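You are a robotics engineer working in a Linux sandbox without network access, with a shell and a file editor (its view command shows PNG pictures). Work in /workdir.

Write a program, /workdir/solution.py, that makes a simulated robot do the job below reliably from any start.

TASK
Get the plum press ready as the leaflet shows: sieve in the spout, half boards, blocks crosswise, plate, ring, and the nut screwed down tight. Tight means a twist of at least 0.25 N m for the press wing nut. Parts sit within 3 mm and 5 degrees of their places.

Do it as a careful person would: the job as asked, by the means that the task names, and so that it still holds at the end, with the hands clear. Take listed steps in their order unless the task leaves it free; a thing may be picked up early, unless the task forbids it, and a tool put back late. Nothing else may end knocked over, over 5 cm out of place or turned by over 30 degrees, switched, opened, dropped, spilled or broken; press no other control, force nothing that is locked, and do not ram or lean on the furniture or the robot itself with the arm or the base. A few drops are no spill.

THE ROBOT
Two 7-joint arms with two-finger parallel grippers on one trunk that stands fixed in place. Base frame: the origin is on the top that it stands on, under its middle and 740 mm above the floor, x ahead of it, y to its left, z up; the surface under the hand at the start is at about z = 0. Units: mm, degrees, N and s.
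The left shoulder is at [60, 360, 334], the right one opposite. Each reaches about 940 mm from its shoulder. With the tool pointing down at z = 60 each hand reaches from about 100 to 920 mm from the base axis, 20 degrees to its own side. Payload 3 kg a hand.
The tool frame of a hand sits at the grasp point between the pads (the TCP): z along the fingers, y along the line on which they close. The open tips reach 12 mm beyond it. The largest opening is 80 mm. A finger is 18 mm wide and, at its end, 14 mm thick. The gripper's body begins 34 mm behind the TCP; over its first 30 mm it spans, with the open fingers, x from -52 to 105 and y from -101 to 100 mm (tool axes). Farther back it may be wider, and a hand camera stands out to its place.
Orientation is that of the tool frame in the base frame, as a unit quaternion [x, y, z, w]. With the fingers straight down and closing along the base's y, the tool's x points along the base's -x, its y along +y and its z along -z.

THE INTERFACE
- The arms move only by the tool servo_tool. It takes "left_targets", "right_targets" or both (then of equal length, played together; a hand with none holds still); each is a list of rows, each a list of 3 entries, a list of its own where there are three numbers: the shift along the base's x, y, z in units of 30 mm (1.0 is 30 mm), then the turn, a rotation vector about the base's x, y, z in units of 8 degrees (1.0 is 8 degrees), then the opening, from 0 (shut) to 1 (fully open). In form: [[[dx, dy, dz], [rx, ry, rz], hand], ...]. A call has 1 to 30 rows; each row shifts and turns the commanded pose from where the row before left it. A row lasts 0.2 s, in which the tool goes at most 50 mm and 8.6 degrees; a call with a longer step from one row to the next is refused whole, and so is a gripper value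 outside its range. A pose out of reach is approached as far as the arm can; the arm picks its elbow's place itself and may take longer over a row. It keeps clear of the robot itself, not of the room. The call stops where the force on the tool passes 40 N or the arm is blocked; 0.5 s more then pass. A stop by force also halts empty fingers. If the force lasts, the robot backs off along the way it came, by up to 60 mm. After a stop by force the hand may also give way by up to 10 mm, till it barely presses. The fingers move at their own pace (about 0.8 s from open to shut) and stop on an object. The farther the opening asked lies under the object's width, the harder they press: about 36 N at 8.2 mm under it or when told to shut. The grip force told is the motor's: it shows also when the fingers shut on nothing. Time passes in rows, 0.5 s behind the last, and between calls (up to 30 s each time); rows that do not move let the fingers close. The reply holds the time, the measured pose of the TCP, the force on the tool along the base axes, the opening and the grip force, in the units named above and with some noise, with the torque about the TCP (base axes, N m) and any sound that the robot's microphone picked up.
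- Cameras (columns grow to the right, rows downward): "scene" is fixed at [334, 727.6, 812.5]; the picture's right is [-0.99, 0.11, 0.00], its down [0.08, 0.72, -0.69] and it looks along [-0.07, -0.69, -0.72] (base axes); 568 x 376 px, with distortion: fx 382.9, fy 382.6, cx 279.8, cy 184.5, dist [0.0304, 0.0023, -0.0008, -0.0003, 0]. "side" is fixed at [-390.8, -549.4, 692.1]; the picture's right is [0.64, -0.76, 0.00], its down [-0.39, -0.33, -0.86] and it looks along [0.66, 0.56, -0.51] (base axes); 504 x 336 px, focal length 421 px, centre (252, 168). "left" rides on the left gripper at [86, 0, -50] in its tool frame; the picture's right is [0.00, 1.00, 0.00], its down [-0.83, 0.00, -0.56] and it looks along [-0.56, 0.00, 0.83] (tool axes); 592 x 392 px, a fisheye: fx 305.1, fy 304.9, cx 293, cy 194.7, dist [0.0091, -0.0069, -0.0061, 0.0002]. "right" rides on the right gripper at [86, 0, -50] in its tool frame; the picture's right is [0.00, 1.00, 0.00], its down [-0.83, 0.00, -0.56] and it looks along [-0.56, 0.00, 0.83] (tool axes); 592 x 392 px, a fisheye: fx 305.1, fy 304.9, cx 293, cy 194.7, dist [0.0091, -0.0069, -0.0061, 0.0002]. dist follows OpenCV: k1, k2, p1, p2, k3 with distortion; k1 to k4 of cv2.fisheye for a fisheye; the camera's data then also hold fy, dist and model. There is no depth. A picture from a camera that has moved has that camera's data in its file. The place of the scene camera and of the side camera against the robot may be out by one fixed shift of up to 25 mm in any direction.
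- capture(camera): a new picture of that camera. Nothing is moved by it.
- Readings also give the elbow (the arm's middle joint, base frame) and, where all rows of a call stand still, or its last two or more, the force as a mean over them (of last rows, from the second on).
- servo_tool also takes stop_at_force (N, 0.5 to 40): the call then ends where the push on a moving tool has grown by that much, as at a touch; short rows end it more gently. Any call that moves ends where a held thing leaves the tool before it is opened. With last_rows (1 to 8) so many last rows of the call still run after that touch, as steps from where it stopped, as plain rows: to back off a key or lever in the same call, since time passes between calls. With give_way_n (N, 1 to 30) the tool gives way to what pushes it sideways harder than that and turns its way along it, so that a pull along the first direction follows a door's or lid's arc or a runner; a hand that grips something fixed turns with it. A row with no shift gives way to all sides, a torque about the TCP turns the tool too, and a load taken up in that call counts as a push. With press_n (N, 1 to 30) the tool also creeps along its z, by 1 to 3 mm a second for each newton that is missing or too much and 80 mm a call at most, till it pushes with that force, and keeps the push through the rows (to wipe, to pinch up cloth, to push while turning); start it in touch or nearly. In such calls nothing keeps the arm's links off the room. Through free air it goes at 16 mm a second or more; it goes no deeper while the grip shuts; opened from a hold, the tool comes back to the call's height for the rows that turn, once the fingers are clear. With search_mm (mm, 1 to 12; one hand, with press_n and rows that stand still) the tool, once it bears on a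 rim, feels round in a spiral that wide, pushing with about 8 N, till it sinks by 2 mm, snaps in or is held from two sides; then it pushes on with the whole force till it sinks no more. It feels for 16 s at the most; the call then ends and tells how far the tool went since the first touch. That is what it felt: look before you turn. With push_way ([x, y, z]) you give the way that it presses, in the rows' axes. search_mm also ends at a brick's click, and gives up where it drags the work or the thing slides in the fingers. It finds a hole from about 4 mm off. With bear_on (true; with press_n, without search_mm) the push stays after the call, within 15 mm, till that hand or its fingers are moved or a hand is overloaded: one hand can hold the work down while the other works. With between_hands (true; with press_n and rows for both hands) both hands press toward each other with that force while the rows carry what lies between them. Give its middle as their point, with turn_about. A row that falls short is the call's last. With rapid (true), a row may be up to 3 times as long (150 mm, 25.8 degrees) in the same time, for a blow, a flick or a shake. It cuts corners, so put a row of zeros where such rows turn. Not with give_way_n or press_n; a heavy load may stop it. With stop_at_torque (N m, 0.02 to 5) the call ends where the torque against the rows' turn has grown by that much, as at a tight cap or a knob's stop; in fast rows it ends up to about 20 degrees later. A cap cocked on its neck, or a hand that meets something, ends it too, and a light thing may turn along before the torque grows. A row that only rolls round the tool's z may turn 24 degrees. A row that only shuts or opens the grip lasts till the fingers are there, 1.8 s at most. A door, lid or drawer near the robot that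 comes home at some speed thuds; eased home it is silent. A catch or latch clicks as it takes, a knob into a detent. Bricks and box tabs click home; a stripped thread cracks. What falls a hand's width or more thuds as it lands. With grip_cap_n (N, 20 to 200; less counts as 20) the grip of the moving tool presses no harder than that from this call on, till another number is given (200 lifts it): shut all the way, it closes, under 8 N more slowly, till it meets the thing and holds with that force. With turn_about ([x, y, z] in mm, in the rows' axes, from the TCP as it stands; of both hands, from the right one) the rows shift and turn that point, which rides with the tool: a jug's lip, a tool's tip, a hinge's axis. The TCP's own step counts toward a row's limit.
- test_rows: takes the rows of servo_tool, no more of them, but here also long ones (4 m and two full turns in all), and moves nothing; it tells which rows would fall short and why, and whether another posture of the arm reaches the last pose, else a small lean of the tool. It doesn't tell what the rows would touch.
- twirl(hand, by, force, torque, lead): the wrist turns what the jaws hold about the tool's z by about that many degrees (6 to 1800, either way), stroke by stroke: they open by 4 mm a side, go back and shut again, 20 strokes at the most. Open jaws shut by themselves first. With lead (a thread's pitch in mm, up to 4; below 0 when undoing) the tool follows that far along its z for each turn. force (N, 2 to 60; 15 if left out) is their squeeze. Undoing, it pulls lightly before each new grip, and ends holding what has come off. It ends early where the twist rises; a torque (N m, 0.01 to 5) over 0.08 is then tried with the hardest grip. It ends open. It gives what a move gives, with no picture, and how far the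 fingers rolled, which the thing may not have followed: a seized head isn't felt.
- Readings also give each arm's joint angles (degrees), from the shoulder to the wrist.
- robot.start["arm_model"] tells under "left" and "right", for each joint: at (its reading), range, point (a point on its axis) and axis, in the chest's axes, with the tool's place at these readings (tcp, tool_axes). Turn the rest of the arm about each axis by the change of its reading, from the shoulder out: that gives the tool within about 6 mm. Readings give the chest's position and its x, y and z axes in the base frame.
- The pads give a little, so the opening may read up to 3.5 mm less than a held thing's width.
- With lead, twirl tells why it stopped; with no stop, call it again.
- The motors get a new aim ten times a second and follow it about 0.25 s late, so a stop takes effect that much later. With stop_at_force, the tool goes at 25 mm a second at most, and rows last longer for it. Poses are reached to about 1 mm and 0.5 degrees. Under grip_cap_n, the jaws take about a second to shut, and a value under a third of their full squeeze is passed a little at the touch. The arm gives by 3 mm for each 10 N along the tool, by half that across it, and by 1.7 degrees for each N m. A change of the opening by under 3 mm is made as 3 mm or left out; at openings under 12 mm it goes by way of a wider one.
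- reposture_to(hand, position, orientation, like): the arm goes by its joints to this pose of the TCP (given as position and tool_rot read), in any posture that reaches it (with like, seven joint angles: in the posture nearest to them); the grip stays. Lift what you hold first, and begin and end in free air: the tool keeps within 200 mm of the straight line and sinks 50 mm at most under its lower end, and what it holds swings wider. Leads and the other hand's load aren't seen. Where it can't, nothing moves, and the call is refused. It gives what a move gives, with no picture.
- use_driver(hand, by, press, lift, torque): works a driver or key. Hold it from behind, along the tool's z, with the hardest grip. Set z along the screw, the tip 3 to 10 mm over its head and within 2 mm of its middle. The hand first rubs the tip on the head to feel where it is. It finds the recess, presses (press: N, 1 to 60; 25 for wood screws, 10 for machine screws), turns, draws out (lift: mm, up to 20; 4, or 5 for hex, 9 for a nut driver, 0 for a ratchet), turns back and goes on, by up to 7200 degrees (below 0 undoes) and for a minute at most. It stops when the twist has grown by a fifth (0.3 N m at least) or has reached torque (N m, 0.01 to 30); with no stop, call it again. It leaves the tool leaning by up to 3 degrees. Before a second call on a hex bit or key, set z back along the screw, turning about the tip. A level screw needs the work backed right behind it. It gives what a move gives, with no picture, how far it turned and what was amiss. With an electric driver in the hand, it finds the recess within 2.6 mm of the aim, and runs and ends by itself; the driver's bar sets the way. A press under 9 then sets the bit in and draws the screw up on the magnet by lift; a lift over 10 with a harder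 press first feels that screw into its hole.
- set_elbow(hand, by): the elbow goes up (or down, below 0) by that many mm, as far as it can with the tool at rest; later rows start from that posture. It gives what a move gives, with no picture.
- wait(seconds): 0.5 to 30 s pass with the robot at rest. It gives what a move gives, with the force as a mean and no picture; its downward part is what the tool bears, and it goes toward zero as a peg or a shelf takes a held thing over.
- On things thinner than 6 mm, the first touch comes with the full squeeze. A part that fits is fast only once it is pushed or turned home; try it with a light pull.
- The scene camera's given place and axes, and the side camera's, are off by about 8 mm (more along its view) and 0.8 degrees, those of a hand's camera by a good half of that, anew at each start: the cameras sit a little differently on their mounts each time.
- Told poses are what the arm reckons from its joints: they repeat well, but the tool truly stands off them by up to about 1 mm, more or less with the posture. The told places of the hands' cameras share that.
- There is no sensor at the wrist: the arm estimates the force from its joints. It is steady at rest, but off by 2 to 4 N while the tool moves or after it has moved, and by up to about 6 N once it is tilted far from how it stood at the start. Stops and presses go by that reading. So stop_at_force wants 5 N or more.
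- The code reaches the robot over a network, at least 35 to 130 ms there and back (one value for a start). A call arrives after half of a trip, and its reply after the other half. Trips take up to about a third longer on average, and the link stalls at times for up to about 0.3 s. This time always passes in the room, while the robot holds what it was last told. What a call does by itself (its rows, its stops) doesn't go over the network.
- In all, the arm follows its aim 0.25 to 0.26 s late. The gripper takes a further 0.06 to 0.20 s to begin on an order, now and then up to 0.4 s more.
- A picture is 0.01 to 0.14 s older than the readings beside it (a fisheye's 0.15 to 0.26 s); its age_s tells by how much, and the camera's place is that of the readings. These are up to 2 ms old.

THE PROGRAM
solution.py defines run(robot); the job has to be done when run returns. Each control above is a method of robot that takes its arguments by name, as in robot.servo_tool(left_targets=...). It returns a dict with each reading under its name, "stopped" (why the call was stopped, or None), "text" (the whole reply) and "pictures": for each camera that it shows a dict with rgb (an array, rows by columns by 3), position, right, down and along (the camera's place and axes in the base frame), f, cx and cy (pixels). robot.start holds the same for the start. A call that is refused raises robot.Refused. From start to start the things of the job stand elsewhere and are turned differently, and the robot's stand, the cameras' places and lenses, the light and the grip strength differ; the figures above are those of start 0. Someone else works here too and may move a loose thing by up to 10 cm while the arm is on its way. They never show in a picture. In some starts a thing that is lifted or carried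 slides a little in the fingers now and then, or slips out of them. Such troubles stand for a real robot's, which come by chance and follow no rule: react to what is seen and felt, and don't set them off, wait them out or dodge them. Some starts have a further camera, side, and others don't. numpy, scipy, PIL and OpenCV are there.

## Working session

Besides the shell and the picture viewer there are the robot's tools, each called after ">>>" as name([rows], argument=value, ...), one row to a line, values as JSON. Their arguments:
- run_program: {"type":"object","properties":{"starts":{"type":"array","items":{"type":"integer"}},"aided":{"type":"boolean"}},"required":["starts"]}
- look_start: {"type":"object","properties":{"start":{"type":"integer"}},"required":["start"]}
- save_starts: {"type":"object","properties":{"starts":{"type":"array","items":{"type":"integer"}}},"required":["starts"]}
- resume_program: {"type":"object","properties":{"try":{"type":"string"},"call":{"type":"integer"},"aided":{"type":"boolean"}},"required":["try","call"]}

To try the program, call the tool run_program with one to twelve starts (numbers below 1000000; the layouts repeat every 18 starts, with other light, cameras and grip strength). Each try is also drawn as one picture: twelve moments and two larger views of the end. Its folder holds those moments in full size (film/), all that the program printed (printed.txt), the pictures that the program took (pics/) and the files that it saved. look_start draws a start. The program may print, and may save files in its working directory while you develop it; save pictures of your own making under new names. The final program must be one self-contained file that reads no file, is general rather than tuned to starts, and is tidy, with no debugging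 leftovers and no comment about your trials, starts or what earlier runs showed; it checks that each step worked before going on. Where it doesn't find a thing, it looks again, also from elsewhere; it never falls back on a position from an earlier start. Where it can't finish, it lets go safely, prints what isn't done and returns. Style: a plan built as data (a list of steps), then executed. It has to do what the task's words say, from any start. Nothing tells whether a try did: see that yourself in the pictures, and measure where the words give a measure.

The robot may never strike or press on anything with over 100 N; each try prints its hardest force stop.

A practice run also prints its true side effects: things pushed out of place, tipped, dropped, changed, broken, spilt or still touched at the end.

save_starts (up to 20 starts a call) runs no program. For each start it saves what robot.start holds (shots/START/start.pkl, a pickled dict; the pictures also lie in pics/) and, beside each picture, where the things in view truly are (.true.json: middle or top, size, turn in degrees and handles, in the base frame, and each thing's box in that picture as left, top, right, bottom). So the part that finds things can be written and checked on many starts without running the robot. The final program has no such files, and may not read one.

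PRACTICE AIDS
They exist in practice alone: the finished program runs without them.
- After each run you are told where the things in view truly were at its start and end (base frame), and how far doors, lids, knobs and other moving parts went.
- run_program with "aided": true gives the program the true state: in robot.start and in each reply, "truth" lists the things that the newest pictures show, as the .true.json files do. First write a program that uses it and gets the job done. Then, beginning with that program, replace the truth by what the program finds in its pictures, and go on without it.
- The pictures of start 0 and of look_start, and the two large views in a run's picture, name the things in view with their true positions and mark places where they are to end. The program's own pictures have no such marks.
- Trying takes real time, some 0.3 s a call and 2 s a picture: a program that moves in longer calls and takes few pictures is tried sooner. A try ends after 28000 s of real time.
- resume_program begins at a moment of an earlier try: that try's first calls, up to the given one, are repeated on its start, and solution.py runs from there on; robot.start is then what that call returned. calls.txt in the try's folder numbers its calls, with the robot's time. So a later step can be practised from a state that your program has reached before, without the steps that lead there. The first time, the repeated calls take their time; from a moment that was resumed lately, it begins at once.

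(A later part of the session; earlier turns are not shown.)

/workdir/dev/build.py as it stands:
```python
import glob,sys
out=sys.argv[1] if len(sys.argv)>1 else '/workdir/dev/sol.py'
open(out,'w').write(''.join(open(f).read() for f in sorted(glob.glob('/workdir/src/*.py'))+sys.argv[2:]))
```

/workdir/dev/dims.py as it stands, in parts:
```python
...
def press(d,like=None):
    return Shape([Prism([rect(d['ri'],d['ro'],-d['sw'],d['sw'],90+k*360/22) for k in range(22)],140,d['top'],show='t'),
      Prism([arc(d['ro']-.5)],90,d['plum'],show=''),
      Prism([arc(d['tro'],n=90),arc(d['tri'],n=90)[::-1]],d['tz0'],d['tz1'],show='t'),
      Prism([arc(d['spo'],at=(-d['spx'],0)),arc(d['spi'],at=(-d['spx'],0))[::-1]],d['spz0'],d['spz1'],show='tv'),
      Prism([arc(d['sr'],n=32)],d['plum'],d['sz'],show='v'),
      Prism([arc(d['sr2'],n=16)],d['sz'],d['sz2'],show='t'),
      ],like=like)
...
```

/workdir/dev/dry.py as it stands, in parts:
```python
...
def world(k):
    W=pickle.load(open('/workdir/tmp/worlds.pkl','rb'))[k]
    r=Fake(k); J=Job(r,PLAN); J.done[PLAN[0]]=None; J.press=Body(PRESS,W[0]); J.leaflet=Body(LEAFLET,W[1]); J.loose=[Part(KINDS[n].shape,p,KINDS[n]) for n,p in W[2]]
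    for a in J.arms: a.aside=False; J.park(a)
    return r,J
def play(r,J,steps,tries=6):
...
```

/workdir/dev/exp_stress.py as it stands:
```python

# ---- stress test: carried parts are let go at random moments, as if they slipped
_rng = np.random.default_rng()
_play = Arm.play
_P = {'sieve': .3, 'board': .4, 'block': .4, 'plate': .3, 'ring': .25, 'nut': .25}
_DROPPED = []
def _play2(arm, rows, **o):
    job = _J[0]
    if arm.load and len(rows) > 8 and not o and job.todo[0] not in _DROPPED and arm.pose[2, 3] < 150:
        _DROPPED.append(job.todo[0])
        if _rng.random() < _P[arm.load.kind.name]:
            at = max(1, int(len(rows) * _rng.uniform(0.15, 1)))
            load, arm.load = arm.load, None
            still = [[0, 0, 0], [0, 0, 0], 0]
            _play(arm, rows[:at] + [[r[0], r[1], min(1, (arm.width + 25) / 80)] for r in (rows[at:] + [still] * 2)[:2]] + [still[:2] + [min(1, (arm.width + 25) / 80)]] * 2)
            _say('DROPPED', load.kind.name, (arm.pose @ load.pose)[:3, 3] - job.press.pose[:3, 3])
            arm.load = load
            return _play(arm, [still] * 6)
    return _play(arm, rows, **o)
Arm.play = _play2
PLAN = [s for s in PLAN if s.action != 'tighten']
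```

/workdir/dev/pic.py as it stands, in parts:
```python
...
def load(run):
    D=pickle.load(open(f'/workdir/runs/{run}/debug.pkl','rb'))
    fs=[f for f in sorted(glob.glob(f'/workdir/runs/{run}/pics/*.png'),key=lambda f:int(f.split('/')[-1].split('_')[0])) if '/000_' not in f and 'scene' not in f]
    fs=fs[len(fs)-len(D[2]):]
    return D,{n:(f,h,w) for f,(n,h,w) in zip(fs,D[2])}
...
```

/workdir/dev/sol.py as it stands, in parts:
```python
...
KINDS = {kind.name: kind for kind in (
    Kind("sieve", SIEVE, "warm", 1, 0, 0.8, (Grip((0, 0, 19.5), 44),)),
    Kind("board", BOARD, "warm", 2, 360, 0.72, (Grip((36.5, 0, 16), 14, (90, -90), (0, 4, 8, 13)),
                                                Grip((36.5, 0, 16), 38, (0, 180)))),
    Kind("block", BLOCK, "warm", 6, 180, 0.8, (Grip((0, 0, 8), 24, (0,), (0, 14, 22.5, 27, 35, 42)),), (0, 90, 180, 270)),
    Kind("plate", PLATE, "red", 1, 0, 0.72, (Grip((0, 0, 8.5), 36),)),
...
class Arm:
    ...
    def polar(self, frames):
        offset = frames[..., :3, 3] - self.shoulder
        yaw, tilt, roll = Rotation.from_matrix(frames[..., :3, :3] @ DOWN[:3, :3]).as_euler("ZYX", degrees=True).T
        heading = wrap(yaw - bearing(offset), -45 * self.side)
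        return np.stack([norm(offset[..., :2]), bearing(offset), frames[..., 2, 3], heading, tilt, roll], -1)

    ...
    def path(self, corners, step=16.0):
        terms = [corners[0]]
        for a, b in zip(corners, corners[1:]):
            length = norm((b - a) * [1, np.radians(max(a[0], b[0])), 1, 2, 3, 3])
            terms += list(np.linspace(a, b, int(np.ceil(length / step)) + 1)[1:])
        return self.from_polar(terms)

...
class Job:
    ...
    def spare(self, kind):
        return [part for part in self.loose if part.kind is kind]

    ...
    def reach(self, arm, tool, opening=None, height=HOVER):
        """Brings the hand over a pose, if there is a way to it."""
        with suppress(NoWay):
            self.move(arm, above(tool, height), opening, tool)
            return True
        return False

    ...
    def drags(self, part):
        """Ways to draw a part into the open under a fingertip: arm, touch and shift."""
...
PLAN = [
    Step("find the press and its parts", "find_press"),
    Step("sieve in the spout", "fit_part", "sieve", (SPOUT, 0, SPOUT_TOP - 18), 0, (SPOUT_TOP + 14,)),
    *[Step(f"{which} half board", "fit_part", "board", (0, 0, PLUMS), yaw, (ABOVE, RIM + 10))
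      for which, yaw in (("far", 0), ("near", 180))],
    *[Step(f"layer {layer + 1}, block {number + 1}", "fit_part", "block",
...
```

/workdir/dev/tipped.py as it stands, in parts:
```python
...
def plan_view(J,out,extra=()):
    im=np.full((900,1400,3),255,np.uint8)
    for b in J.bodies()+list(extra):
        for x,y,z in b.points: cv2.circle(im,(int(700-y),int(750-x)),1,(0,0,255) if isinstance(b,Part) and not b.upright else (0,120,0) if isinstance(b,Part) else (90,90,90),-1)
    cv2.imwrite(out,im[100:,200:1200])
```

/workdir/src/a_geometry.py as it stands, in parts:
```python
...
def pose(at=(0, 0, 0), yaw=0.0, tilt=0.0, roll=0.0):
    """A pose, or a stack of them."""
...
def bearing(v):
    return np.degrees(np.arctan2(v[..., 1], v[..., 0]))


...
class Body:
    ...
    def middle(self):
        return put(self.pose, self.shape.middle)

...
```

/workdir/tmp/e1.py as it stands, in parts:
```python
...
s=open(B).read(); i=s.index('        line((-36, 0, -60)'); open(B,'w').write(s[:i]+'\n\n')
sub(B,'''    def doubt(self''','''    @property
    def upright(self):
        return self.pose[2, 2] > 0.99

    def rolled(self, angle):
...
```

```bash
cd /workdir && cat > tmp/l14.py <<'E'
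import sys; sys.path.insert(0,'/workdir/dev'); sys.argv=sys.argv[:1]
from dry import *
exec(open('/workdir/dev/tipped.py').read().split('def plan_view')[1].join(['def plan_view','']))
r,J=world(14)
plan_view(J,'/workdir/tmp/pv.png')
print(J.press.pose[:3,3],[(p.kind.name,p.middle.round(),round(float(bearing(p.pose[:,0])))) for p in J.loose])
ok,out=play(r,J,PLAN[1:9])
p=J.spare(KINDS['block'])[0]; print(p.middle)
for i in range(6):
    t0=time.time(); d=list(islice(J.drags(p),8)); print(len(d),[(a.name,a.polar(t).round(),s.round()) for a,t,s in d[:2]],time.time()-t0)
    print([J.reach(a,t,80) for a,t,s in d[:3]])
E
python tmp/l14.py
```

```text
[349.6 150.5   0. ] [('ring', array([ 287., -167.,    4.]), 0), ('board', array([356., -64.,  14.]), 3), ('sieve', array([462., -25.,  14.]), 0), ('block', array([192., 248.,  11.]), 151), ('block', array([471., 205.,  11.]), 27), ('board', array([247., -26.,  14.]), -32), ('plate', array([ 159., -155.,   10.]), 0), ('nut', array([470.,  57.,  12.]), 17), ('block', array([217., 418.,  11.]), 0), ('block', array([464., 319.,  11.]), 167), ('block', array([377., 443.,  11.]), 159), ('block', array([277., 341.,  11.]), 157)]
[191.7 247.7  11. ]
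5 [('left', array([195., -25.,  38., -41.,   2.,   3.]), array([ 54., 129.,   0.])), ('right', array([652.,  75.,  65.,  69.,  15., -36.]), array([-99., -99.,   0.]))] 31.433056592941284
[False, False, False]
3 [('left', array([183., -48.,  67., -15.,   8., -40.]), array([ 54., 129.,   0.])), ('left', array([183., -48.,  67., -15.,   8., -40.]), array([40., 97.,  0.]))] 32.24210500717163
[True, True, True]
4 [('left', array([176., -48.,  67., -19.,   7., -41.]), array([ 54., 129.,   0.])), ('left', array([176., -48.,  67., -19.,   7., -41.]), array([40., 97.,  0.]))] 30.113415002822876
[True, True, True]
1 [('left', array([206., -24.,  38., -28.,   0.,   4.]), array([40., 97.,  0.]))] 31.55651068687439
[False]
2 [('left', array([180., -49.,  67., -14.,  11., -40.]), array([ 54., 129.,   0.])), ('left', array([180., -49.,  67., -14.,  11., -40.]), array([40., 97.,  0.]))] 31.703914880752563
[True, True]
1 [('right', array([607.,  84.,  48.,  19., -26.,  13.]), array([-49., -49.,   0.]))] 31.309359312057495
[True]
```

View /workdir/tmp/pv.png

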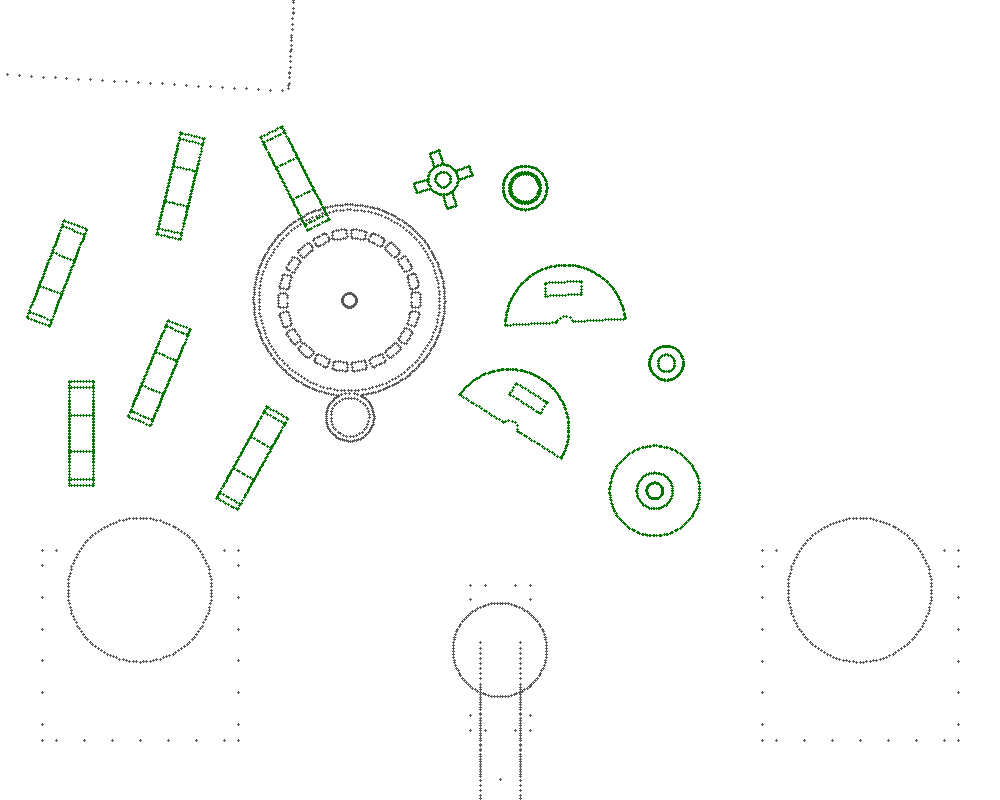

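```bash
cd /workdir && python dev/build.py solution.py dev/debug.py dev/exp_stress.py && python -c "import solution"
```

```text
(no output)
```

>>> run_program(starts=[110,111,112,113,114,122], aided=true)

```text
start 110: the program ran to its end; ended at 648 s after 396 calls; force stops 0; side effects: none; picture: runs/025_start110/film.png
truly, at the start (base frame, mm): half board middle [216.0, -247.0, 14.0], turned -80.0 degrees; half board middle [347.0, -150.0, 14.0], turned -103.0 degrees; notched block middle [138.0, 115.0, 11.0], turned 19.0 degrees; notched block middle [162.0, 200.0, 11.0], turned 7.0 degrees; notched block middle [192.0, 292.0, 11.0], turned 41.0 degrees; notched block middle [339.0, 105.0, 11.0], turned 4.0 degrees; notched block middle [332.0, 220.0, 11.0], turned -13.0 degrees; notched block middle [423.0, 291.0, 11.0], turned 4.0 degrees; pressure plate middle [241.0, -381.0, 11.0], turned -84.0 degrees; thrust ring middle [346.0, -370.0, 5.0], turned -110.0 degrees; juice sieve middle [513.0, -247.0, 15.0], turned -117.0 degrees; press wing nut middle [473.0, -110.0, 12.0], turned -107.0 degrees; press leaflet middle [611.0, 182.0, 133.0], turned -90.0 degrees
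truly, at the end (base frame, mm): half board middle [331.0, 1.0, 178.0], turned -90.0 degrees; half board middle [269.0, 0.0, 178.0], turned 90.0 degrees; notched block middle [138.0, 115.0, 11.0], turned 19.0 degrees; notched block middle [268.0, 0.0, 206.0], turned -89.0 degrees; notched block middle [332.0, 0.0, 206.0], turned -90.0 degrees; notched block middle [339.0, 105.0, 11.0], turned 4.0 degrees; notched block middle [300.0, -32.0, 189.0], turned -180.0 degrees; notched block middle [300.0, 32.0, 189.0], turned 0.0 degrees; pressure plate middle [241.0, -381.0, 11.0], turned -84.0 degrees; thrust ring middle [346.0, -370.0, 5.0], turned -110.0 degrees; juice sieve middle [183.0, 0.0, 99.0], turned 33.0 degrees; press wing nut middle [473.0, -110.0, 12.0], turned -107.0 degrees
 was blocked (arm near the robot's body); the commanded pose is now the measured one
layer 3, block 1: the left arm was held up: stopped in row 2 (left hand): the arm was blocked (arm near the robot's body); the commanded pose is now the measured one
layer 3, block 1: the left arm was held up: stopped in row 1 (left hand): the arm was blocked (arm near the robot's body); the commanded pose is now the measured one
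layer 3, block 1: the left arm was held up: stopped in row 2 (left hand): the arm was blocked (arm near the robot's body); the commanded pose is now the measured one
layer 3, block 1: the left arm was held up: stopped in row 1 (left hand): the arm was blocked (arm near the robot's body); the commanded pose is now the measured one
layer 3, block 1: the left arm was held up: stopped in row 1 (left hand): the arm was blocked (arm near the robot's body); the commanded pose is now the measured one
layer 3, block 1: the left arm was held up: stopped in row 2 (left hand): the arm was blocked (arm near the robot's body); the commanded pose is now the measured one
layer 3, block 1: the left arm was held up: stopped in row 2 (left hand): the arm was blocked (arm near the robot's body); the commanded pose is now the measured one
layer 3, block 1: the left arm was held up: stopped in row 1 (left hand): the arm was blocked (arm near the robot's body); the commanded pose is now the measured one
layer 3, block 1: the left arm was held up: stopped in row 2 (left hand): the arm was blocked (arm near the robot's body); the commanded pose is now the measured one
layer 3, block 1: the left arm was held up: stopped in row 2 (left hand): the arm was blocked (arm near the robot's body); the commanded pose is now the measured one
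layer 3, block 1: the left arm was held up: stopped in row 1 (left hand): the arm was blocked (arm near the robot's body); the commanded pose is now the measured one
layer 3, block 1: the left arm was held up: stopped in row 1 (left hand): the arm was blocked (arm near the robot's body); the commanded pose is now the measured one
layer 3, block 1: the left arm was held up: stopped in row 2 (left hand): the arm was blocked (arm near the robot's body); the commanded pose is now the measured one
layer 3, block 1: the left arm was held up: stopped in row 1 (left hand): the arm was blocked (arm near the robot's body); the commanded pose is now the measured one
Not done: layer 3, block 1; layer 3, block 2; plate; ring; nut on the spindle; hands clear

start 111: the program ran to its end; ended at 779 s after 529 calls; force stops 0; side effects: none; picture: runs/025_start111/film.png
truly, at the start (base frame, mm): half board middle [218.0, -268.0, 14.0], turned -60.0 degrees; half board middle [362.0, -184.0, 14.0], turned -113.0 degrees; notched block middle [251.0, 105.0, 11.0], turned -26.0 degrees; notched block middle [219.0, 198.0, 11.0], turned -9.0 degrees; notched block middle [199.0, 273.0, 11.0], turned -1.0 degrees; notched block middle [433.0, 126.0, 11.0], turned -4.0 degrees; notched block middle [345.0, 189.0, 11.0], turned 20.0 degrees; notched block middle [358.0, 293.0, 11.0], turned 24.0 degrees; pressure plate middle [276.0, -448.0, 11.0], turned -113.0 degrees; thrust ring middle [382.0, -362.0, 5.0], turned -63.0 degrees; juice sieve middle [472.0, -276.0, 15.0], turned -125.0 degrees; press wing nut middle [500.0, -180.0, 12.0], turned -101.0 degrees; press leaflet middle [651.0, 182.0, 133.0], turned -74.0 degrees
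truly, at the end (base frame, mm): half board middle [318.0, -50.0, 178.0], turned 90.0 degrees; half board middle [381.0, -51.0, 178.0], turned -90.0 degrees; notched block middle [350.0, -18.0, 223.0], turned -180.0 degrees; notched block middle [317.0, -50.0, 206.0], turned -90.0 degrees; notched block middle [350.0, -82.0, 223.0], turned 0.0 degrees; notched block middle [350.0, -19.0, 189.0], turned 0.0 degrees; notched block middle [381.0, -50.0, 206.0], turned -90.0 degrees; notched block middle [350.0, -83.0, 189.0], turned -180.0 degrees; pressure plate middle [350.0, -50.0, 244.0], turned -52.0 degrees; thrust ring middle [350.0, -50.0, 259.0], turned 28.0 degrees; juice sieve middle [233.0, -50.0, 99.0], turned 24.0 degrees; press wing nut middle [350.0, -50.0, 287.0], turned 0.0 degrees
far half board: the board is not where it was
near half board: the part had to change its hold
layer 1, block 1: the block slipped out of the hand
layer 1, block 1: the part had to change its hold
layer 3, block 1: the block slipped out of the hand
The press is ready.

start 112: the program ran to its end; ended at 979 s after 676 calls; force stops 0; side effects: none; picture: runs/025_start112/film.png
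truly, at the start (base frame, mm): half board middle [230.0, -96.0, 14.0], turned -126.0 degrees; half board middle [402.0, -123.0, 14.0], turned -99.0 degrees; notched block middle [271.0, 218.0, 11.0], turned 25.0 degrees; notched block middle [252.0, 302.0, 11.0], turned -4.0 degrees; notched block middle [284.0, 395.0, 11.0], turned -31.0 degrees; notched block middle [497.0, 121.0, 11.0], turned 18.0 degrees; notched block middle [419.0, 213.0, 11.0], turned -7.0 degrees; notched block middle [426.0, 364.0, 11.0], turned 23.0 degrees; pressure plate middle [218.0, -278.0, 11.0], turned -95.0 degrees; thrust ring middle [434.0, -306.0, 5.0], turned -57.0 degrees; juice sieve middle [510.0, -222.0, 15.0], turned -93.0 degrees; press wing nut middle [530.0, -105.0, 12.0], turned -54.0 degrees; press leaflet middle [632.0, 393.0, 133.0], turned -98.0 degrees
truly, at the end (base frame, mm): half board middle [318.0, 50.0, 178.0], turned 90.0 degrees; half board middle [381.0, 49.0, 178.0], turned -90.0 degrees; notched block middle [318.0, 50.0, 206.0], turned -90.0 degrees; notched block middle [350.0, 17.0, 189.0], turned 0.0 degrees; notched block middle [381.0, 50.0, 206.0], turned -90.0 degrees; notched block middle [349.0, 18.0, 223.0], turned 0.0 degrees; notched block middle [350.0, 83.0, 223.0], turned 180.0 degrees; notched block middle [350.0, 81.0, 189.0], turned 0.0 degrees; pressure plate middle [351.0, 49.0, 244.0], turned -65.0 degrees; thrust ring middle [350.0, 51.0, 259.0], turned -27.0 degrees; juice sieve middle [233.0, 50.0, 99.0], turned 20.0 degrees; press wing nut middle [350.0, 50.0, 287.0], turned 0.0 degrees
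far half board: the board is not where it was
near half board: the board slipped out of the hand
layer 1, block 2: the block slipped out of the hand
layer 2, block 1: the block slipped out of the hand
layer 2, block 1: the part had to change its hold
layer 2, block 2: the block slipped out of the hand
layer 3, block 1: the block slipped out of the hand
layer 3, block 2: the part had to change its hold
layer 3, block 2: the part had to change its hold
The press is ready.

start 113: the program ran to its end; ended at 1265 s after 864 calls; force stops 0; side effects: none; picture: runs/025_start113/film.png
truly, at the start (base frame, mm): half board middle [178.0, -127.0, 14.0], turned -89.0 degrees; half board middle [312.0, -180.0, 14.0], turned -87.0 degrees; notched block middle [214.0, 93.0, 11.0], turned -10.0 degrees; notched block middle [203.0, 166.0, 11.0], turned -18.0 degrees; notched block middle [207.0, 259.0, 11.0], turned -22.0 degrees; notched block middle [394.0, 114.0, 11.0], turned 14.0 degrees; notched block middle [355.0, 213.0, 11.0], turned -4.0 degrees; notched block middle [368.0, 322.0, 11.0], turned 18.0 degrees; pressure plate middle [222.0, -374.0, 11.0], turned -109.0 degrees; thrust ring middle [369.0, -309.0, 5.0], turned -72.0 degrees; juice sieve middle [394.0, -200.0, 15.0], turned -103.0 degrees; press wing nut middle [479.0, -135.0, 12.0], turned -89.0 degrees; press leaflet middle [645.0, 360.0, 133.0], turned -104.0 degrees
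truly, at the end (base frame, mm): half board middle [318.0, 0.0, 178.0], turned 90.0 degrees; half board middle [382.0, 1.0, 178.0], turned -89.0 degrees; notched block middle [350.0, 32.0, 223.0], turned 0.0 degrees; notched block middle [382.0, 0.0, 206.0], turned -90.0 degrees; notched block middle [349.0, 32.0, 189.0], turned 0.0 degrees; notched block middle [318.0, 0.0, 206.0], turned -90.0 degrees; notched block middle [351.0, -32.0, 223.0], turned 180.0 degrees; notched block middle [350.0, -31.0, 189.0], turned 0.0 degrees; pressure plate middle [350.0, 0.0, 244.0], turned -17.0 degrees; thrust ring middle [350.0, 0.0, 259.0], turned -57.0 degrees; juice sieve middle [233.0, 0.0, 99.0], turned 70.0 degrees; press wing nut middle [350.0, 0.0, 287.0], turned 0.0 degrees
sieve in the spout: the sieve slipped out of the hand
far half board: the board slipped out of the hand
far half board: the part had to change its hold
near half board: the board slipped out of the hand
near half board: the part had to change its hold
layer 1, block 1: the block slipped out of the hand
layer 1, block 2: the block slipped out of the hand
layer 3, block 1: the block slipped out of the hand
layer 3, block 1: the part had to change its hold
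layer 3, block 2: the block had to be drawn into the open
layer 3, block 2: the part had to change its hold
layer 3, block 2: the part had to change its hold
plate: the plate slipped out of the hand
plate: the plate slipped out of the hand
The press is ready.

start 114: the program ran to its end; ended at 2305 s after 1791 calls; force stops 0; side effects: none; picture: runs/025_start114/film.png
truly, at the start (base frame, mm): half board middle [216.0, 2.0, 14.0], turned -99.0 degrees; half board middle [336.0, -24.0, 14.0], turned -63.0 degrees; notched block middle [221.0, 306.0, 11.0], turned 10.0 degrees; notched block middle [239.0, 380.0, 11.0], turned -5.0 degrees; notched block middle [281.0, 500.0, 11.0], turned -33.0 degrees; notched block middle [411.0, 325.0, 11.0], turned -23.0 degrees; notched block middle [397.0, 400.0, 11.0], turned -6.0 degrees; notched block middle [410.0, 474.0, 11.0], turned 6.0 degrees; pressure plate middle [131.0, -160.0, 11.0], turned -118.0 degrees; thrust ring middle [258.0, -179.0, 5.0], turned -94.0 degrees; juice sieve middle [330.0, -165.0, 15.0], turned -98.0 degrees; press wing nut middle [451.0, -45.0, 12.0], turned -77.0 degrees; press leaflet middle [634.0, 327.0, 133.0], turned -75.0 degrees
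truly, at the end (base frame, mm): half board middle [382.0, 149.0, 178.0], turned -90.0 degrees; half board middle [319.0, 149.0, 178.0], turned 90.0 degrees; notched block middle [350.0, 117.0, 223.0], turned 0.0 degrees; notched block middle [350.0, 182.0, 189.0], turned 0.0 degrees; notched block middle [383.0, 149.0, 206.0], turned -90.0 degrees; notched block middle [318.0, 150.0, 206.0], turned -90.0 degrees; notched block middle [350.0, 118.0, 189.0], turned 0.0 degrees; notched block middle [350.0, 182.0, 223.0], turned 0.0 degrees; pressure plate middle [350.0, 149.0, 244.0], turned -58.0 degrees; thrust ring middle [350.0, 150.0, 259.0], turned -48.0 degrees; juice sieve middle [233.0, 150.0, 99.0], turned -145.0 degrees; press wing nut middle [350.0, 150.0, 287.0], turned -91.0 degrees
sieve in the spout: the sieve slipped out of the hand
sieve in the spout: the sieve is not where it was
sieve in the spout: the sieve is not where it was
sieve in the spout: the sieve is not where it was
sieve in the spout: the sieve is not where it was
sieve in the spout: the sieve is not where it was
sieve in the spout: the sieve is not where it was
sieve in the spout: the sieve is not where it was
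sieve in the spout: the sieve is not where it was
sieve in the spout: the sieve is not where it was
sieve in the spout: the sieve is not where it was
sieve in the spout: the sieve is not where it was
sieve in the spout: the sieve is not where it was
sieve in the spout: the sieve is not where it was
sieve in the spout: the sieve is not where it was
sieve in the spout: the sieve is not where it was
sieve in the spout: the sieve had to be drawn into the open
sieve in the spout: the sieve is not where it was
sieve in the spout: the sieve has slid in the fingers
sieve in the spout: the part had to change its hold
near half board: the board slipped out of the hand
near half board: the part had to change its hold
near half board: the part had to change its hold
layer 1, block 1: the block slipped out of the hand
layer 1, block 2: the block slipped out of the hand
layer 2, block 1: the block slipped out of the hand
layer 3, block 1: the block had to be drawn into the open
layer 3, block 2: the block had to be drawn into the open
layer 3, block 2: the part had to change its hold
The press is ready.

start 122: the program ran to its end; ended at 1901 s after 1314 calls; force stops 0; side effects: none; picture: runs/025_start122/film.png
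truly, at the start (base frame, mm): half board middle [248.0, -25.0, 14.0], turned -122.0 degrees; half board middle [357.0, -64.0, 14.0], turned -87.0 degrees; notched block middle [193.0, 248.0, 11.0], turned -29.0 degrees; notched block middle [277.0, 339.0, 11.0], turned -23.0 degrees; notched block middle [217.0, 416.0, 11.0], turned 0.0 degrees; notched block middle [472.0, 205.0, 11.0], turned 25.0 degrees; notched block middle [464.0, 318.0, 11.0], turned -13.0 degrees; notched block middle [377.0, 441.0, 11.0], turned -21.0 degrees; pressure plate middle [159.0, -155.0, 11.0], turned -90.0 degrees; thrust ring middle [288.0, -167.0, 5.0], turned -75.0 degrees; juice sieve middle [463.0, -26.0, 15.0], turned -79.0 degrees; press wing nut middle [471.0, 56.0, 12.0], turned -73.0 degrees
truly, at the end (base frame, mm): half board middle [318.0, 150.0, 178.0], turned 89.0 degrees; half board middle [381.0, 150.0, 178.0], turned -90.0 degrees; notched block middle [350.0, 183.0, 223.0], turned -180.0 degrees; notched block middle [318.0, 150.0, 206.0], turned -90.0 degrees; notched block middle [350.0, 182.0, 189.0], turned -180.0 degrees; notched block middle [382.0, 151.0, 206.0], turned -90.0 degrees; notched block middle [350.0, 118.0, 223.0], turned 0.0 degrees; notched block middle [350.0, 118.0, 189.0], turned 0.0 degrees; pressure plate middle [350.0, 150.0, 244.0], turned -45.0 degrees; thrust ring middle [349.0, 150.0, 259.0], turned -75.0 degrees; juice sieve middle [234.0, 150.0, 99.0], turned -4.0 degrees; press wing nut middle [350.0, 150.0, 287.0], turned 0.0 degrees
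near half board: the board slipped out of the hand
near half board: the board slipped out of the hand
layer 1, block 2: the block is not where it was
layer 1, block 2: the block slipped out of the hand
layer 2, block 1: the block slipped out of the hand
layer 2, block 1: the block slipped out of the hand
layer 2, block 1: the right arm was held up: stopped in row 5 (left hand): the held thing left the tool; the commanded pose is now the measured one
layer 2, block 1: the block slipped out of the hand
layer 2, block 1: an earlier step has to be done again
layer 1, block 2: the part had to change its hold
layer 1, block 2: the block slipped out of the hand
layer 1, block 2: the block slipped out of the hand
layer 2, block 2: the part had to change its hold
layer 3, block 1: the block slipped out of the hand
layer 3, block 1: the block was not to be seen in the hand
layer 3, block 1: the part had to change its hold
layer 3, block 2: the block had to be drawn into the open
layer 3, block 2: the block can't be got at
layer 3, block 2: the block can't be got at
layer 3, block 2: the block had to be drawn into the open
layer 3, block 2: the block has shifted
layer 3, block 2: the right arm was held up: stopped in row 29 (right hand): the arm was blocked (forearm on something outside); the commanded pose is now the measured one
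layer 3, block 2: the part had to change its hold
nut on the spindle: the nut is not where it was
nut on the spindle: the nut is not where it was
nut on the spindle: the nut slipped out of the hand
nut on the spindle: the nut is not where it was
The press is ready.
```

```bash
cd /workdir && grep -n "layer 3, block 1" runs/025_start110/debug.txt | head -3; awk '/STEP layer 3, block 1/{c++} c>=1 && c<=4' runs/025_start110/debug.txt | cut -c1-230 | head -50; grep -B8 -A6 "near the robot" runs/024_start108/debug.txt | cut -c1-230 | head -40
```

```text
284:[344 520] STEP layer 3, block 1
287:[347 538] STEP layer 3, block 1
290:[349 542] STEP layer 3, block 1
[344 520] STEP layer 3, block 1
[347 531]   STOPPED servo_tool stopped in row 30 (left hand): the arm was blocked (arm near the robot's body); the commanded pose is now the measured one
[347 538] SETBACK Setback("the left arm was held up: stopped in row 30 (left hand): the arm was blocked (arm near the robot's body); the commanded pose is now the measured one")
[347 538] STEP layer 3, block 1
[349 538]   STOPPED servo_tool stopped in row 2 (left hand): the arm was blocked (arm near the robot's body); the commanded pose is now the measured one
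[349 542] SETBACK Setback("the left arm was held up: stopped in row 2 (left hand): the arm was blocked (arm near the robot's body); the commanded pose is now the measured one")
[349 542] STEP layer 3, block 1
[351 542]   STOPPED servo_tool stopped in row 2 (left hand): the arm was blocked (arm near the robot's body); the commanded pose is now the measured one
[351 547] SETBACK Setback("the left arm was held up: stopped in row 2 (left hand): the arm was blocked (arm near the robot's body); the commanded pose is now the measured one")
[351 547] STEP layer 3, block 1
[353 547]   STOPPED servo_tool stopped in row 2 (left hand): the arm was blocked (arm near the robot's body); the commanded pose is now the measured one
[353 550] SETBACK Setback("the left arm was held up: stopped in row 2 (left hand): the arm was blocked (arm near the robot's body); the commanded pose is now the measured one")
[271 419]    fit press  0.89 moved [ 0.1 -0.7 -0.4  0.   0.   0.1] at [299.4  -0.8  -0.4] pic 271 
[273 423]   slide right err [-0.1  0.4  0.6 -0.3 -0.1  0.3] F [0.6 0.  3.8] w 23.1 None
[274 424]   jaws 31.1 -> 31.3 F [0.6 1.  2.7]
[277 427]    fit block  0.98 moved [-0.1 -0.2  0.2  0.1 -0.  -0.3] at [299.2 -32.9 211.4]  pic 277
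[277 427]    fit press  0.92 moved [-0.2 -1.  -0.5  0.   0.   0.1] at [299.1  -1.1  -0.5] pic 277 
[277 427]   ERROR block [0.3 0.3] [ 0.1  0.1 -0.1]
[277 427] STEP layer 3, block 2
[279 434]   travel right [325. -34. 400.  34.  20.   0.] err [-1.1 -0.   0.3  0.2 -0.4 -0.3] q [-16. -32. -10. 137. -13.  93. -22.]
[282 442]   STOPPED servo_tool stopped in row 13 (left hand): the arm was blocked (arm near the robot's body); the commanded pose is now the measured one
[282 446] SETBACK Setback("the left arm was held up: stopped in row 13 (left hand): the arm was blocked (arm near the robot's body); the commanded pose is now the measured one")
[282 446] STEP layer 3, block 2
[285 452]   jaws 37.0 -> 37.1 F [-0.5  0.  -1.2]
[285 452]   travel left [238. -65.  61. -82.  24.  -0.] err [ 0.2 -0.5 -0.1 -0.1  0.1 -0.1] q [ 48.  -2.  21. 173. -61.  27. -19.]
[285 452]   REACH left [238. -65.  16. -82.  24.  -0.] opening 37.00250653274346
[285 452]   GRASP 13.0 ('block [140. 131.  11.] tilt 0', np.float64(24.0), np.float64(29.3))
[287 453]    fit block  0.94 moved [-0.3  1.2  0.3  0.   0.  -0.2] at [139.7 132.1   0.3] pic 287 
```

View /workdir/runs/025_start110/film.png

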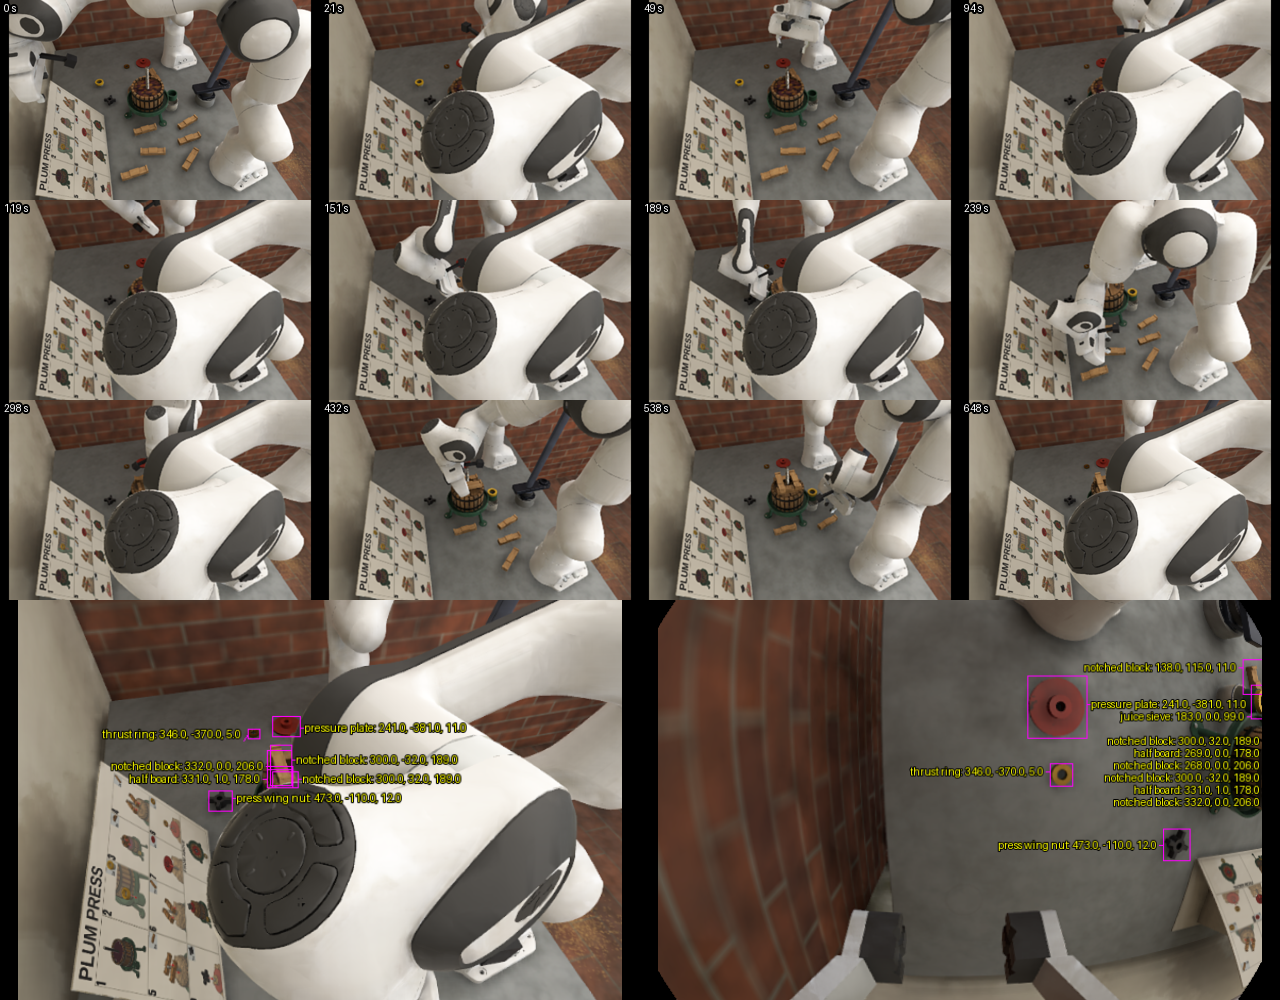

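```bash
cd /workdir && sed -n 340,356p runs/025_start110/calls.txt | cut -c1-400; tail -4 runs/025_start110/debug.txt | cut -c1-250; python - <<'E'
import pickle
m=pickle.load(open('/workdir/shots/0/start.pkl','rb'))['arm_model']['left']
print(m)
E
grep -h "travel" runs/02[145]*/debug.txt | python -c "
import sys,re,numpy as np
R=[]
for l in sys.stdin:
    g=re.findall(r'\[([^\]]*)\]',l)
    R.append(np.r_[np.array(g[1].split(),float),np.array(g[3].split(),float)])
R=np.array(R); np.set_printoptions(suppress=True,linewidth=200)
print(len(R)); print(R[np.argsort(-R[:,9])[:30]])
"
```

```text
340 515.8 s servo_tool
341 517.5 s servo_tool
342 519.3 s servo_tool
343 520.4 s wait
344 520.4 s capture
345 524.8 s test_rows
346 531.4 s servo_tool
347 538.0 s servo_tool
348 541.2 s test_rows
349 542.5 s servo_tool
350 546.0 s test_rows
351 546.9 s servo_tool
352 548.8 s test_rows
353 549.7 s servo_tool
354 553.2 s test_rows
355 554.4 s servo_tool
356 556.7 s test_rows
[393 636] SETBACK Setback("the left arm was held up: stopped in row 1 (left hand): the arm was blocked (arm near the robot's body); the commanded pose is now the measured one")
[393 636] STEP layer 3, block 1
[396 648]   travel left [325.  34. 400. -34.  20.   0.] err [-0.3  0.8  0.2  0.2  0.   0.1] q [  0. -34. -23. 136. -18.  95. -15.]
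[396 648] END cpu 159
{'at': [4.8, -16.73, 5.6, 122.64, 1.66, 74.01, 9.73], 'range': [[-164.0, 164.0], [-99.0, 99.0], [-164.0, 164.0], [6.0, 174.0], [-164.0, 164.0], [-33.0, 179.0], [-209.0, 119.0]], 'point': [[60.0, 360.0, 0.0], [60.0, 360.0, 0.0], [-30.6, 367.6, 302.7], [47.1, 353.0, 326.3], [432.9, 284.6, 299.9], [432.9, 284.6, 299.9], [519.7, 269.8, 192.9]], 'axis': [[0.0, 0.0, -1.0], [0.0837, 0.9965, 0.0], [0.2868, -0.0241, -0.9577], [0.1763, 0.9839, 0.0281], [-0.9476, 0.162, 0.2753], [0.1685, 0.9857, 0.0002], [-0.0003, -0.0002, 1.0]], 'slides': [False, False, False, False, False, False, False], 'tcp': [519.7, 269.8, 92.9], 'tool_axes': [[-1.0, -0.0004, -0.0003], [-0.0004, 1.0, 0.0002], [0.0003, 0.0002, -1.0]]}
2149
[[ 320.  -65.   68. -129.   30.    0.  -33.  -28.  129.  174.   30.  -17. -124.]
 [ 320.  -65.   68. -129.   30.    0.  -31.  -29.  127.  174.   28.  -15. -121.]
 [ 231.  -83.   68.  -97.  -30.    0.   83.   -3.   -9.  174.   59.   33. -162.]
 [ 320.  -65.   68. -129.   30.    0.  -29.  -29.  125.  174.   26.  -15. -118.]
 [ 321.  -65.   68. -129.   30.    0.  -31.  -29.  126.  174.   26.  -16. -120.]
 [ 178.  -84.   68.   56.   38.   -0.   29.   -3.   41.  174.   37.   46.    6.]
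 [ 232.  -83.   68.  -97.  -30.    0.   79.   -3.   -5.  173.   59.   34. -163.]
 [ 238.  -65.   61.  -82.   24.   -0.   48.   -2.   21.  173.  -61.   27.  -19.]
 [ 208.   41.   76.   50.   30.   -0.   24.   -6.   29.  173.  -26.   39.  -16.]
 [ 320.  -65.   68. -130.   30.    0.  -33.  -28.  130.  173.   34.  -16. -126.]
 [ 272.  -50.  150.  -87.   28.   -4.   30.  -25.   37.  172.  -16.   41.  -59.]
 [ 228.    5.   71.    1.   19.   15.   -8.   -4.    9.  172.   24.   35.  -25.]
 [ 174.   33.   68.  -34.   38.    0.   -6.   -1.  -17.  171.  -20.   47.   -5.]
 [ 225.  -61.   67.  -83.   39.    0.   55.    1.   22.  171.  -58.   44.  -10.]
 [ 146.  -16.   88.   44.   46.    9.   -9.   -3.   12.  171.   16.   58.   13.]
 [ 148.  -56.  102.   45.   24.   41.    2.  -15.   71.  170.    7.   61.   39.]
 [ 177.   -1.   64.  -21.   37.    0.   10.    1.   -2.  170.  -13.   46.   -3.]
 [ 222.    8.   75.  -95.   52.    0.  -10.    4.  -11.  170.   63.   56.    7.]
 [ 203.  -51.   68.   57.   38.   -0.   27.    1.    9.  170.   36.   45.    9.]
 [ 221.   59.   76.  139.  -30.   -0.   83.   -4.  -32.  170.   21.   41. -167.]
 [ 220.   59.   76.  140.  -30.    0.   86.   -4.  -35.  170.   20.   41. -167.]
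 [ 257.  -37.   67.   28.   20.   -0.   16.   -0.   19.  169.   18.   31.   10.]
 [ 126.    7.   90.  -10.   53.   -4.   -6.    2.   11.  168.    2.   64.    4.]
 [ 188.   17.   68.  -17.   38.   -0.   -2.    2.  -10.  168.   -9.   49.   -3.]
 [ 189.   17.   68.  -18.   38.    0.   -4.    2.   -8.  168.  -10.   48.   -3.]
 [ 193.  -45.   68.   25.   38.    0.   34.    2.    4.  168.   15.   48.    5.]
 [ 143.    0.   89.   19.   50.   -2.    8.    0.    2.  168.  -10.   61.   -1.]
 [ 257.   -0.   62.   60.   25.   -0.    8.    2.  -13.  168.   41.   32.   16.]
 [ 261.  -51.   67.   33.   20.    0.   18.    0.   31.  168.   20.   31.   11.]
 [ 194.  -16.   68.   25.   38.   -0.    7.    2.    2.  168.   15.   48.    5.]]
```

```bash
cd /workdir && grep -n -B22 -A14 "forearm" runs/025_start122/debug.txt | cut -c1-220 | grep -v "fit press" | head -60; ls runs/025_start122/film; grep -h "travel right" runs/02[145]*/debug.txt | python -c "
import sys,re,numpy as np
R=[]
for l in sys.stdin:
    g=re.findall(r'\[([^\]]*)\]',l)
    R.append(np.r_[np.array(g[1].split(),float),np.array(g[3].split(),float)])
R=np.array(R); np.set_printoptions(suppress=True,linewidth=200)
print(len(R)); print(R[np.argsort(-R[:,1]*R[:,0]*(R[:,2]<150))[:12]])
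"
```

```text
897-[1041 1520]   travel left [426.  51. 400. -51.  20.   0.] err [-0.5 -0.4  0.3 -0.2 -0.2 -0.2] q [-12. -17. -29. 123. -20.  89. -36.]
898-[1044 1532]   travel right [616.  76. 102.  60.  14. -38.] err [-0.  -0.6  0.1  0.  -0.1 -0.3] q [ 36.  39.  46. 119. -99.  51.  11.]
899-[1044 1532]   REACH right [641.  75.  66.  61.  14. -38.] opening 80.0
900-[1046 1532]    fit block  0.91 moved [-0.4  0.  -0.4 -0.   0.   0.1] at [184.7 241.9   0.2] pic 1046 
901-[1048 1536]   slide right err [ 0.  -0.4  1.3 -0.1  0.1  0.1] F [-1.5 -1.   0.4] w 79.6 None
902-[1049 1541]   slide right err [-0.6  0.7 -0.7  0.   0.1  0. ] F [0.2 3.6 6.3] w 78.4 None
903-[1050 1543] SETBACK Setback('the block had to be drawn into the open')
904-[1050 1543] STEP layer 3, block 2
905-[1052 1554]   jaws 37.0 -> 36.7 F [-1.6  0.6 -2.7]
906-[1053 1556]   travel right [531.  85.  65.  67.  -0.   0.] err [ 0.3  0.1  0.4  0.3  0.3 -0.2] q [ 23.  48.  59. 126. -62.  45. -27.]
907-[1053 1556]   REACH right [531.  85.  20.  67.  -0.   0.] opening 37.0
908-[1053 1556]   GRASP 13.0 ('block [110. 168.  11.] tilt 0', np.int64(24), np.float64(25.0))
909-[1055 1557]    fit block  0.91 moved [ 0.1  0.9 -0.7  0.  -0.  -4.3] at [110.  169.3  -0.5] pic 1055 
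910-[1055 1557] SETBACK Setback('the block has shifted')
911-[1055 1557] STEP layer 3, block 2
912-[1057 1559]   travel right [532.  85.  65.  63.  -0.   0.] err [-0.1  0.1 -0.7 -0.2 -0.2  0.2] q [ 24.  47.  58. 125. -62.  45. -23.]
913-[1057 1559]   REACH right [532.  85.  20.  63.  -0.   0.] opening 37.0
914-[1057 1559]   GRASP 13.0 ('block [110. 169.  11.] tilt 0', np.int64(24), np.float64(20.8))
915-[1059 1560]    fit block  0.94 moved [-0.1  0.2  0.   0.  -0.  -0. ] at [109.9 169.6  -0.5] pic 1059 
916-[1061 1563]   slide right err [-0.8  0.3 -0.1 -0.3  0.3  0.3] F [-0.2 -1.1 -0.8] w 36.7 None
917-[1062 1565]   jaws 0 -> 23.5 F [ 0.  -1.  -0.6]
918-[1065 1567]    fit block in hand 0.95 moved [ 0.4 -1.1  0.2  0.3 -0.3  0. ] at [109.6 168.8  44.5] pic 1065 
919:[1067 1567]   STOPPED servo_tool stopped in row 29 (right hand): the arm was blocked (forearm on something outside); the commanded pose is now the measured one
920:[1067 1602] SETBACK Setback('the right arm was held up: stopped in row 29 (right hand): the arm was blocked (forearm on something outside); the commanded pose is now the measured one')
921-[1067 1602] STEP layer 3, block 2
922-[1069 1629]   travel right [454.  22.  65.   8.  -0.   0.] err [-0.2  0.1 -0.8  0.2  0.1  0.1] q [-45.  37.  59. 140. -61.  35.  34.]
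923-[1069 1629]   REACH right [454.  22.  20.   8.  -0.   0.] opening None
924-[1071 1630]    fit block in hand 0.92 moved [-1.2 -0.9 -2.1  0.2 -0.2 -0.1] at [ 478.7 -191.3   42.1] pic 1071 
925-[1073 1633]   slide right err [ 0.3 -0.2  0.3 -0.  -0.1 -0. ] F [-0.9 -1.7 -1. ] w 23.5 None
926-[1074 1634]   jaws 31.5 -> 31.5 F [-0.9 -1.7 -0.7]
927-[1075 1636]   SET_ASIDE True
928-[1075 1636] SETBACK Setback('the part had to change its hold')
929-[1075 1636] STEP layer 3, block 2
930-[1078 1640]   jaws 37.0 -> 37.6 F [-0.1 -3.8  0.3]
931-[1078 1640]   travel right [479.  22.  67.   7.  52.  -0.] err [0.1 0.1 0.3 0.  0.4 0.1] q [-15.  58.  48.  94. -34. 102.  19.]
932-[1078 1640]   REACH right [479.  22.  22.   7.  52.  -0.] opening 37.0
933-[1078 1640]   GRASP 13.0 ('block [ 480. -190.   10.] tilt 0', np.int64(24), np.float64(9.3))
934-[1080 1641]    fit block  1.00 moved [0.5 0.2 0.6 0.  0.  0. ] at [ 480.8 -190.2   -0.1] pic 1080 
00_0s.png
01_47s.png
02_108s.png
03_173s.png
04_285s.png
05_443s.png
06_675s.png
07_848s.png
08_1048s.png
09_1290s.png
10_1602s.png
11_1901s.png
945
[[730.  70.  67. -93. -15.  -0.  59.  55.  20.  76. -38.  58. 116.]
 [611.  83.  92.  23. -27.  14.  49.  34.  33. 123.  33.  15. -65.]
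 [769.  65.  69.  92.  38.   0.  55.  73.  38.  53. -75.  82. -59.]
 [614.  78. 100.  27. -12. -22.  78.  28.  -1. 122. -55.  16.  25.]
 [627.  75. 102.  69.  18. -36.  41.  37.  40. 118. -98.  46.   2.]
 [616.  76. 102.  60.  14. -38.  36.  39.  46. 119. -99.  51.  11.]
 [532.  85.  65.  63.  -0.   0.  24.  47.  58. 125. -62.  45. -23.]
 [531.  85.  65.  67.  -0.   0.  23.  48.  59. 126. -62.  45. -27.]
 [539.  83.  94.  53. -24.  18.  39.  31.  38. 126.  17.  37. -80.]
 [507.  85.  67. -72.  20.  -0.  79.  25.   2. 128.  30.  39.  43.]
 [502.  83.  66. -71.  10.   0.  36.  31.  42. 133. -22.  30.  82.]
 [574.  71.  67.  94.  20.   0.  42.  36.  33. 117. -58.  47. -48.]]
```

```bash
cd /workdir && python -c "
from PIL import Image
a=Image.open('runs/025_start122/film/10_1602s.png').convert('RGB'); b=Image.open('runs/025_start110/film/10_538s.png').convert('RGB')
im=Image.new('RGB',(a.width*2,a.height)); im.paste(a,(0,0)); im.paste(b,(a.width,0)); im=im.resize((im.width*3//2,im.height*3//2)); im.save('tmp/v.png')"; sed -n 1064,1070p runs/025_start122/calls.txt
```

```text
1064 1567.2 s wait
1065 1567.2 s capture
1066 1595.1 s test_rows
1067 1602.0 s servo_tool
1068 1626.7 s test_rows
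1069 1628.7 s servo_tool
1070 1629.7 s wait
```

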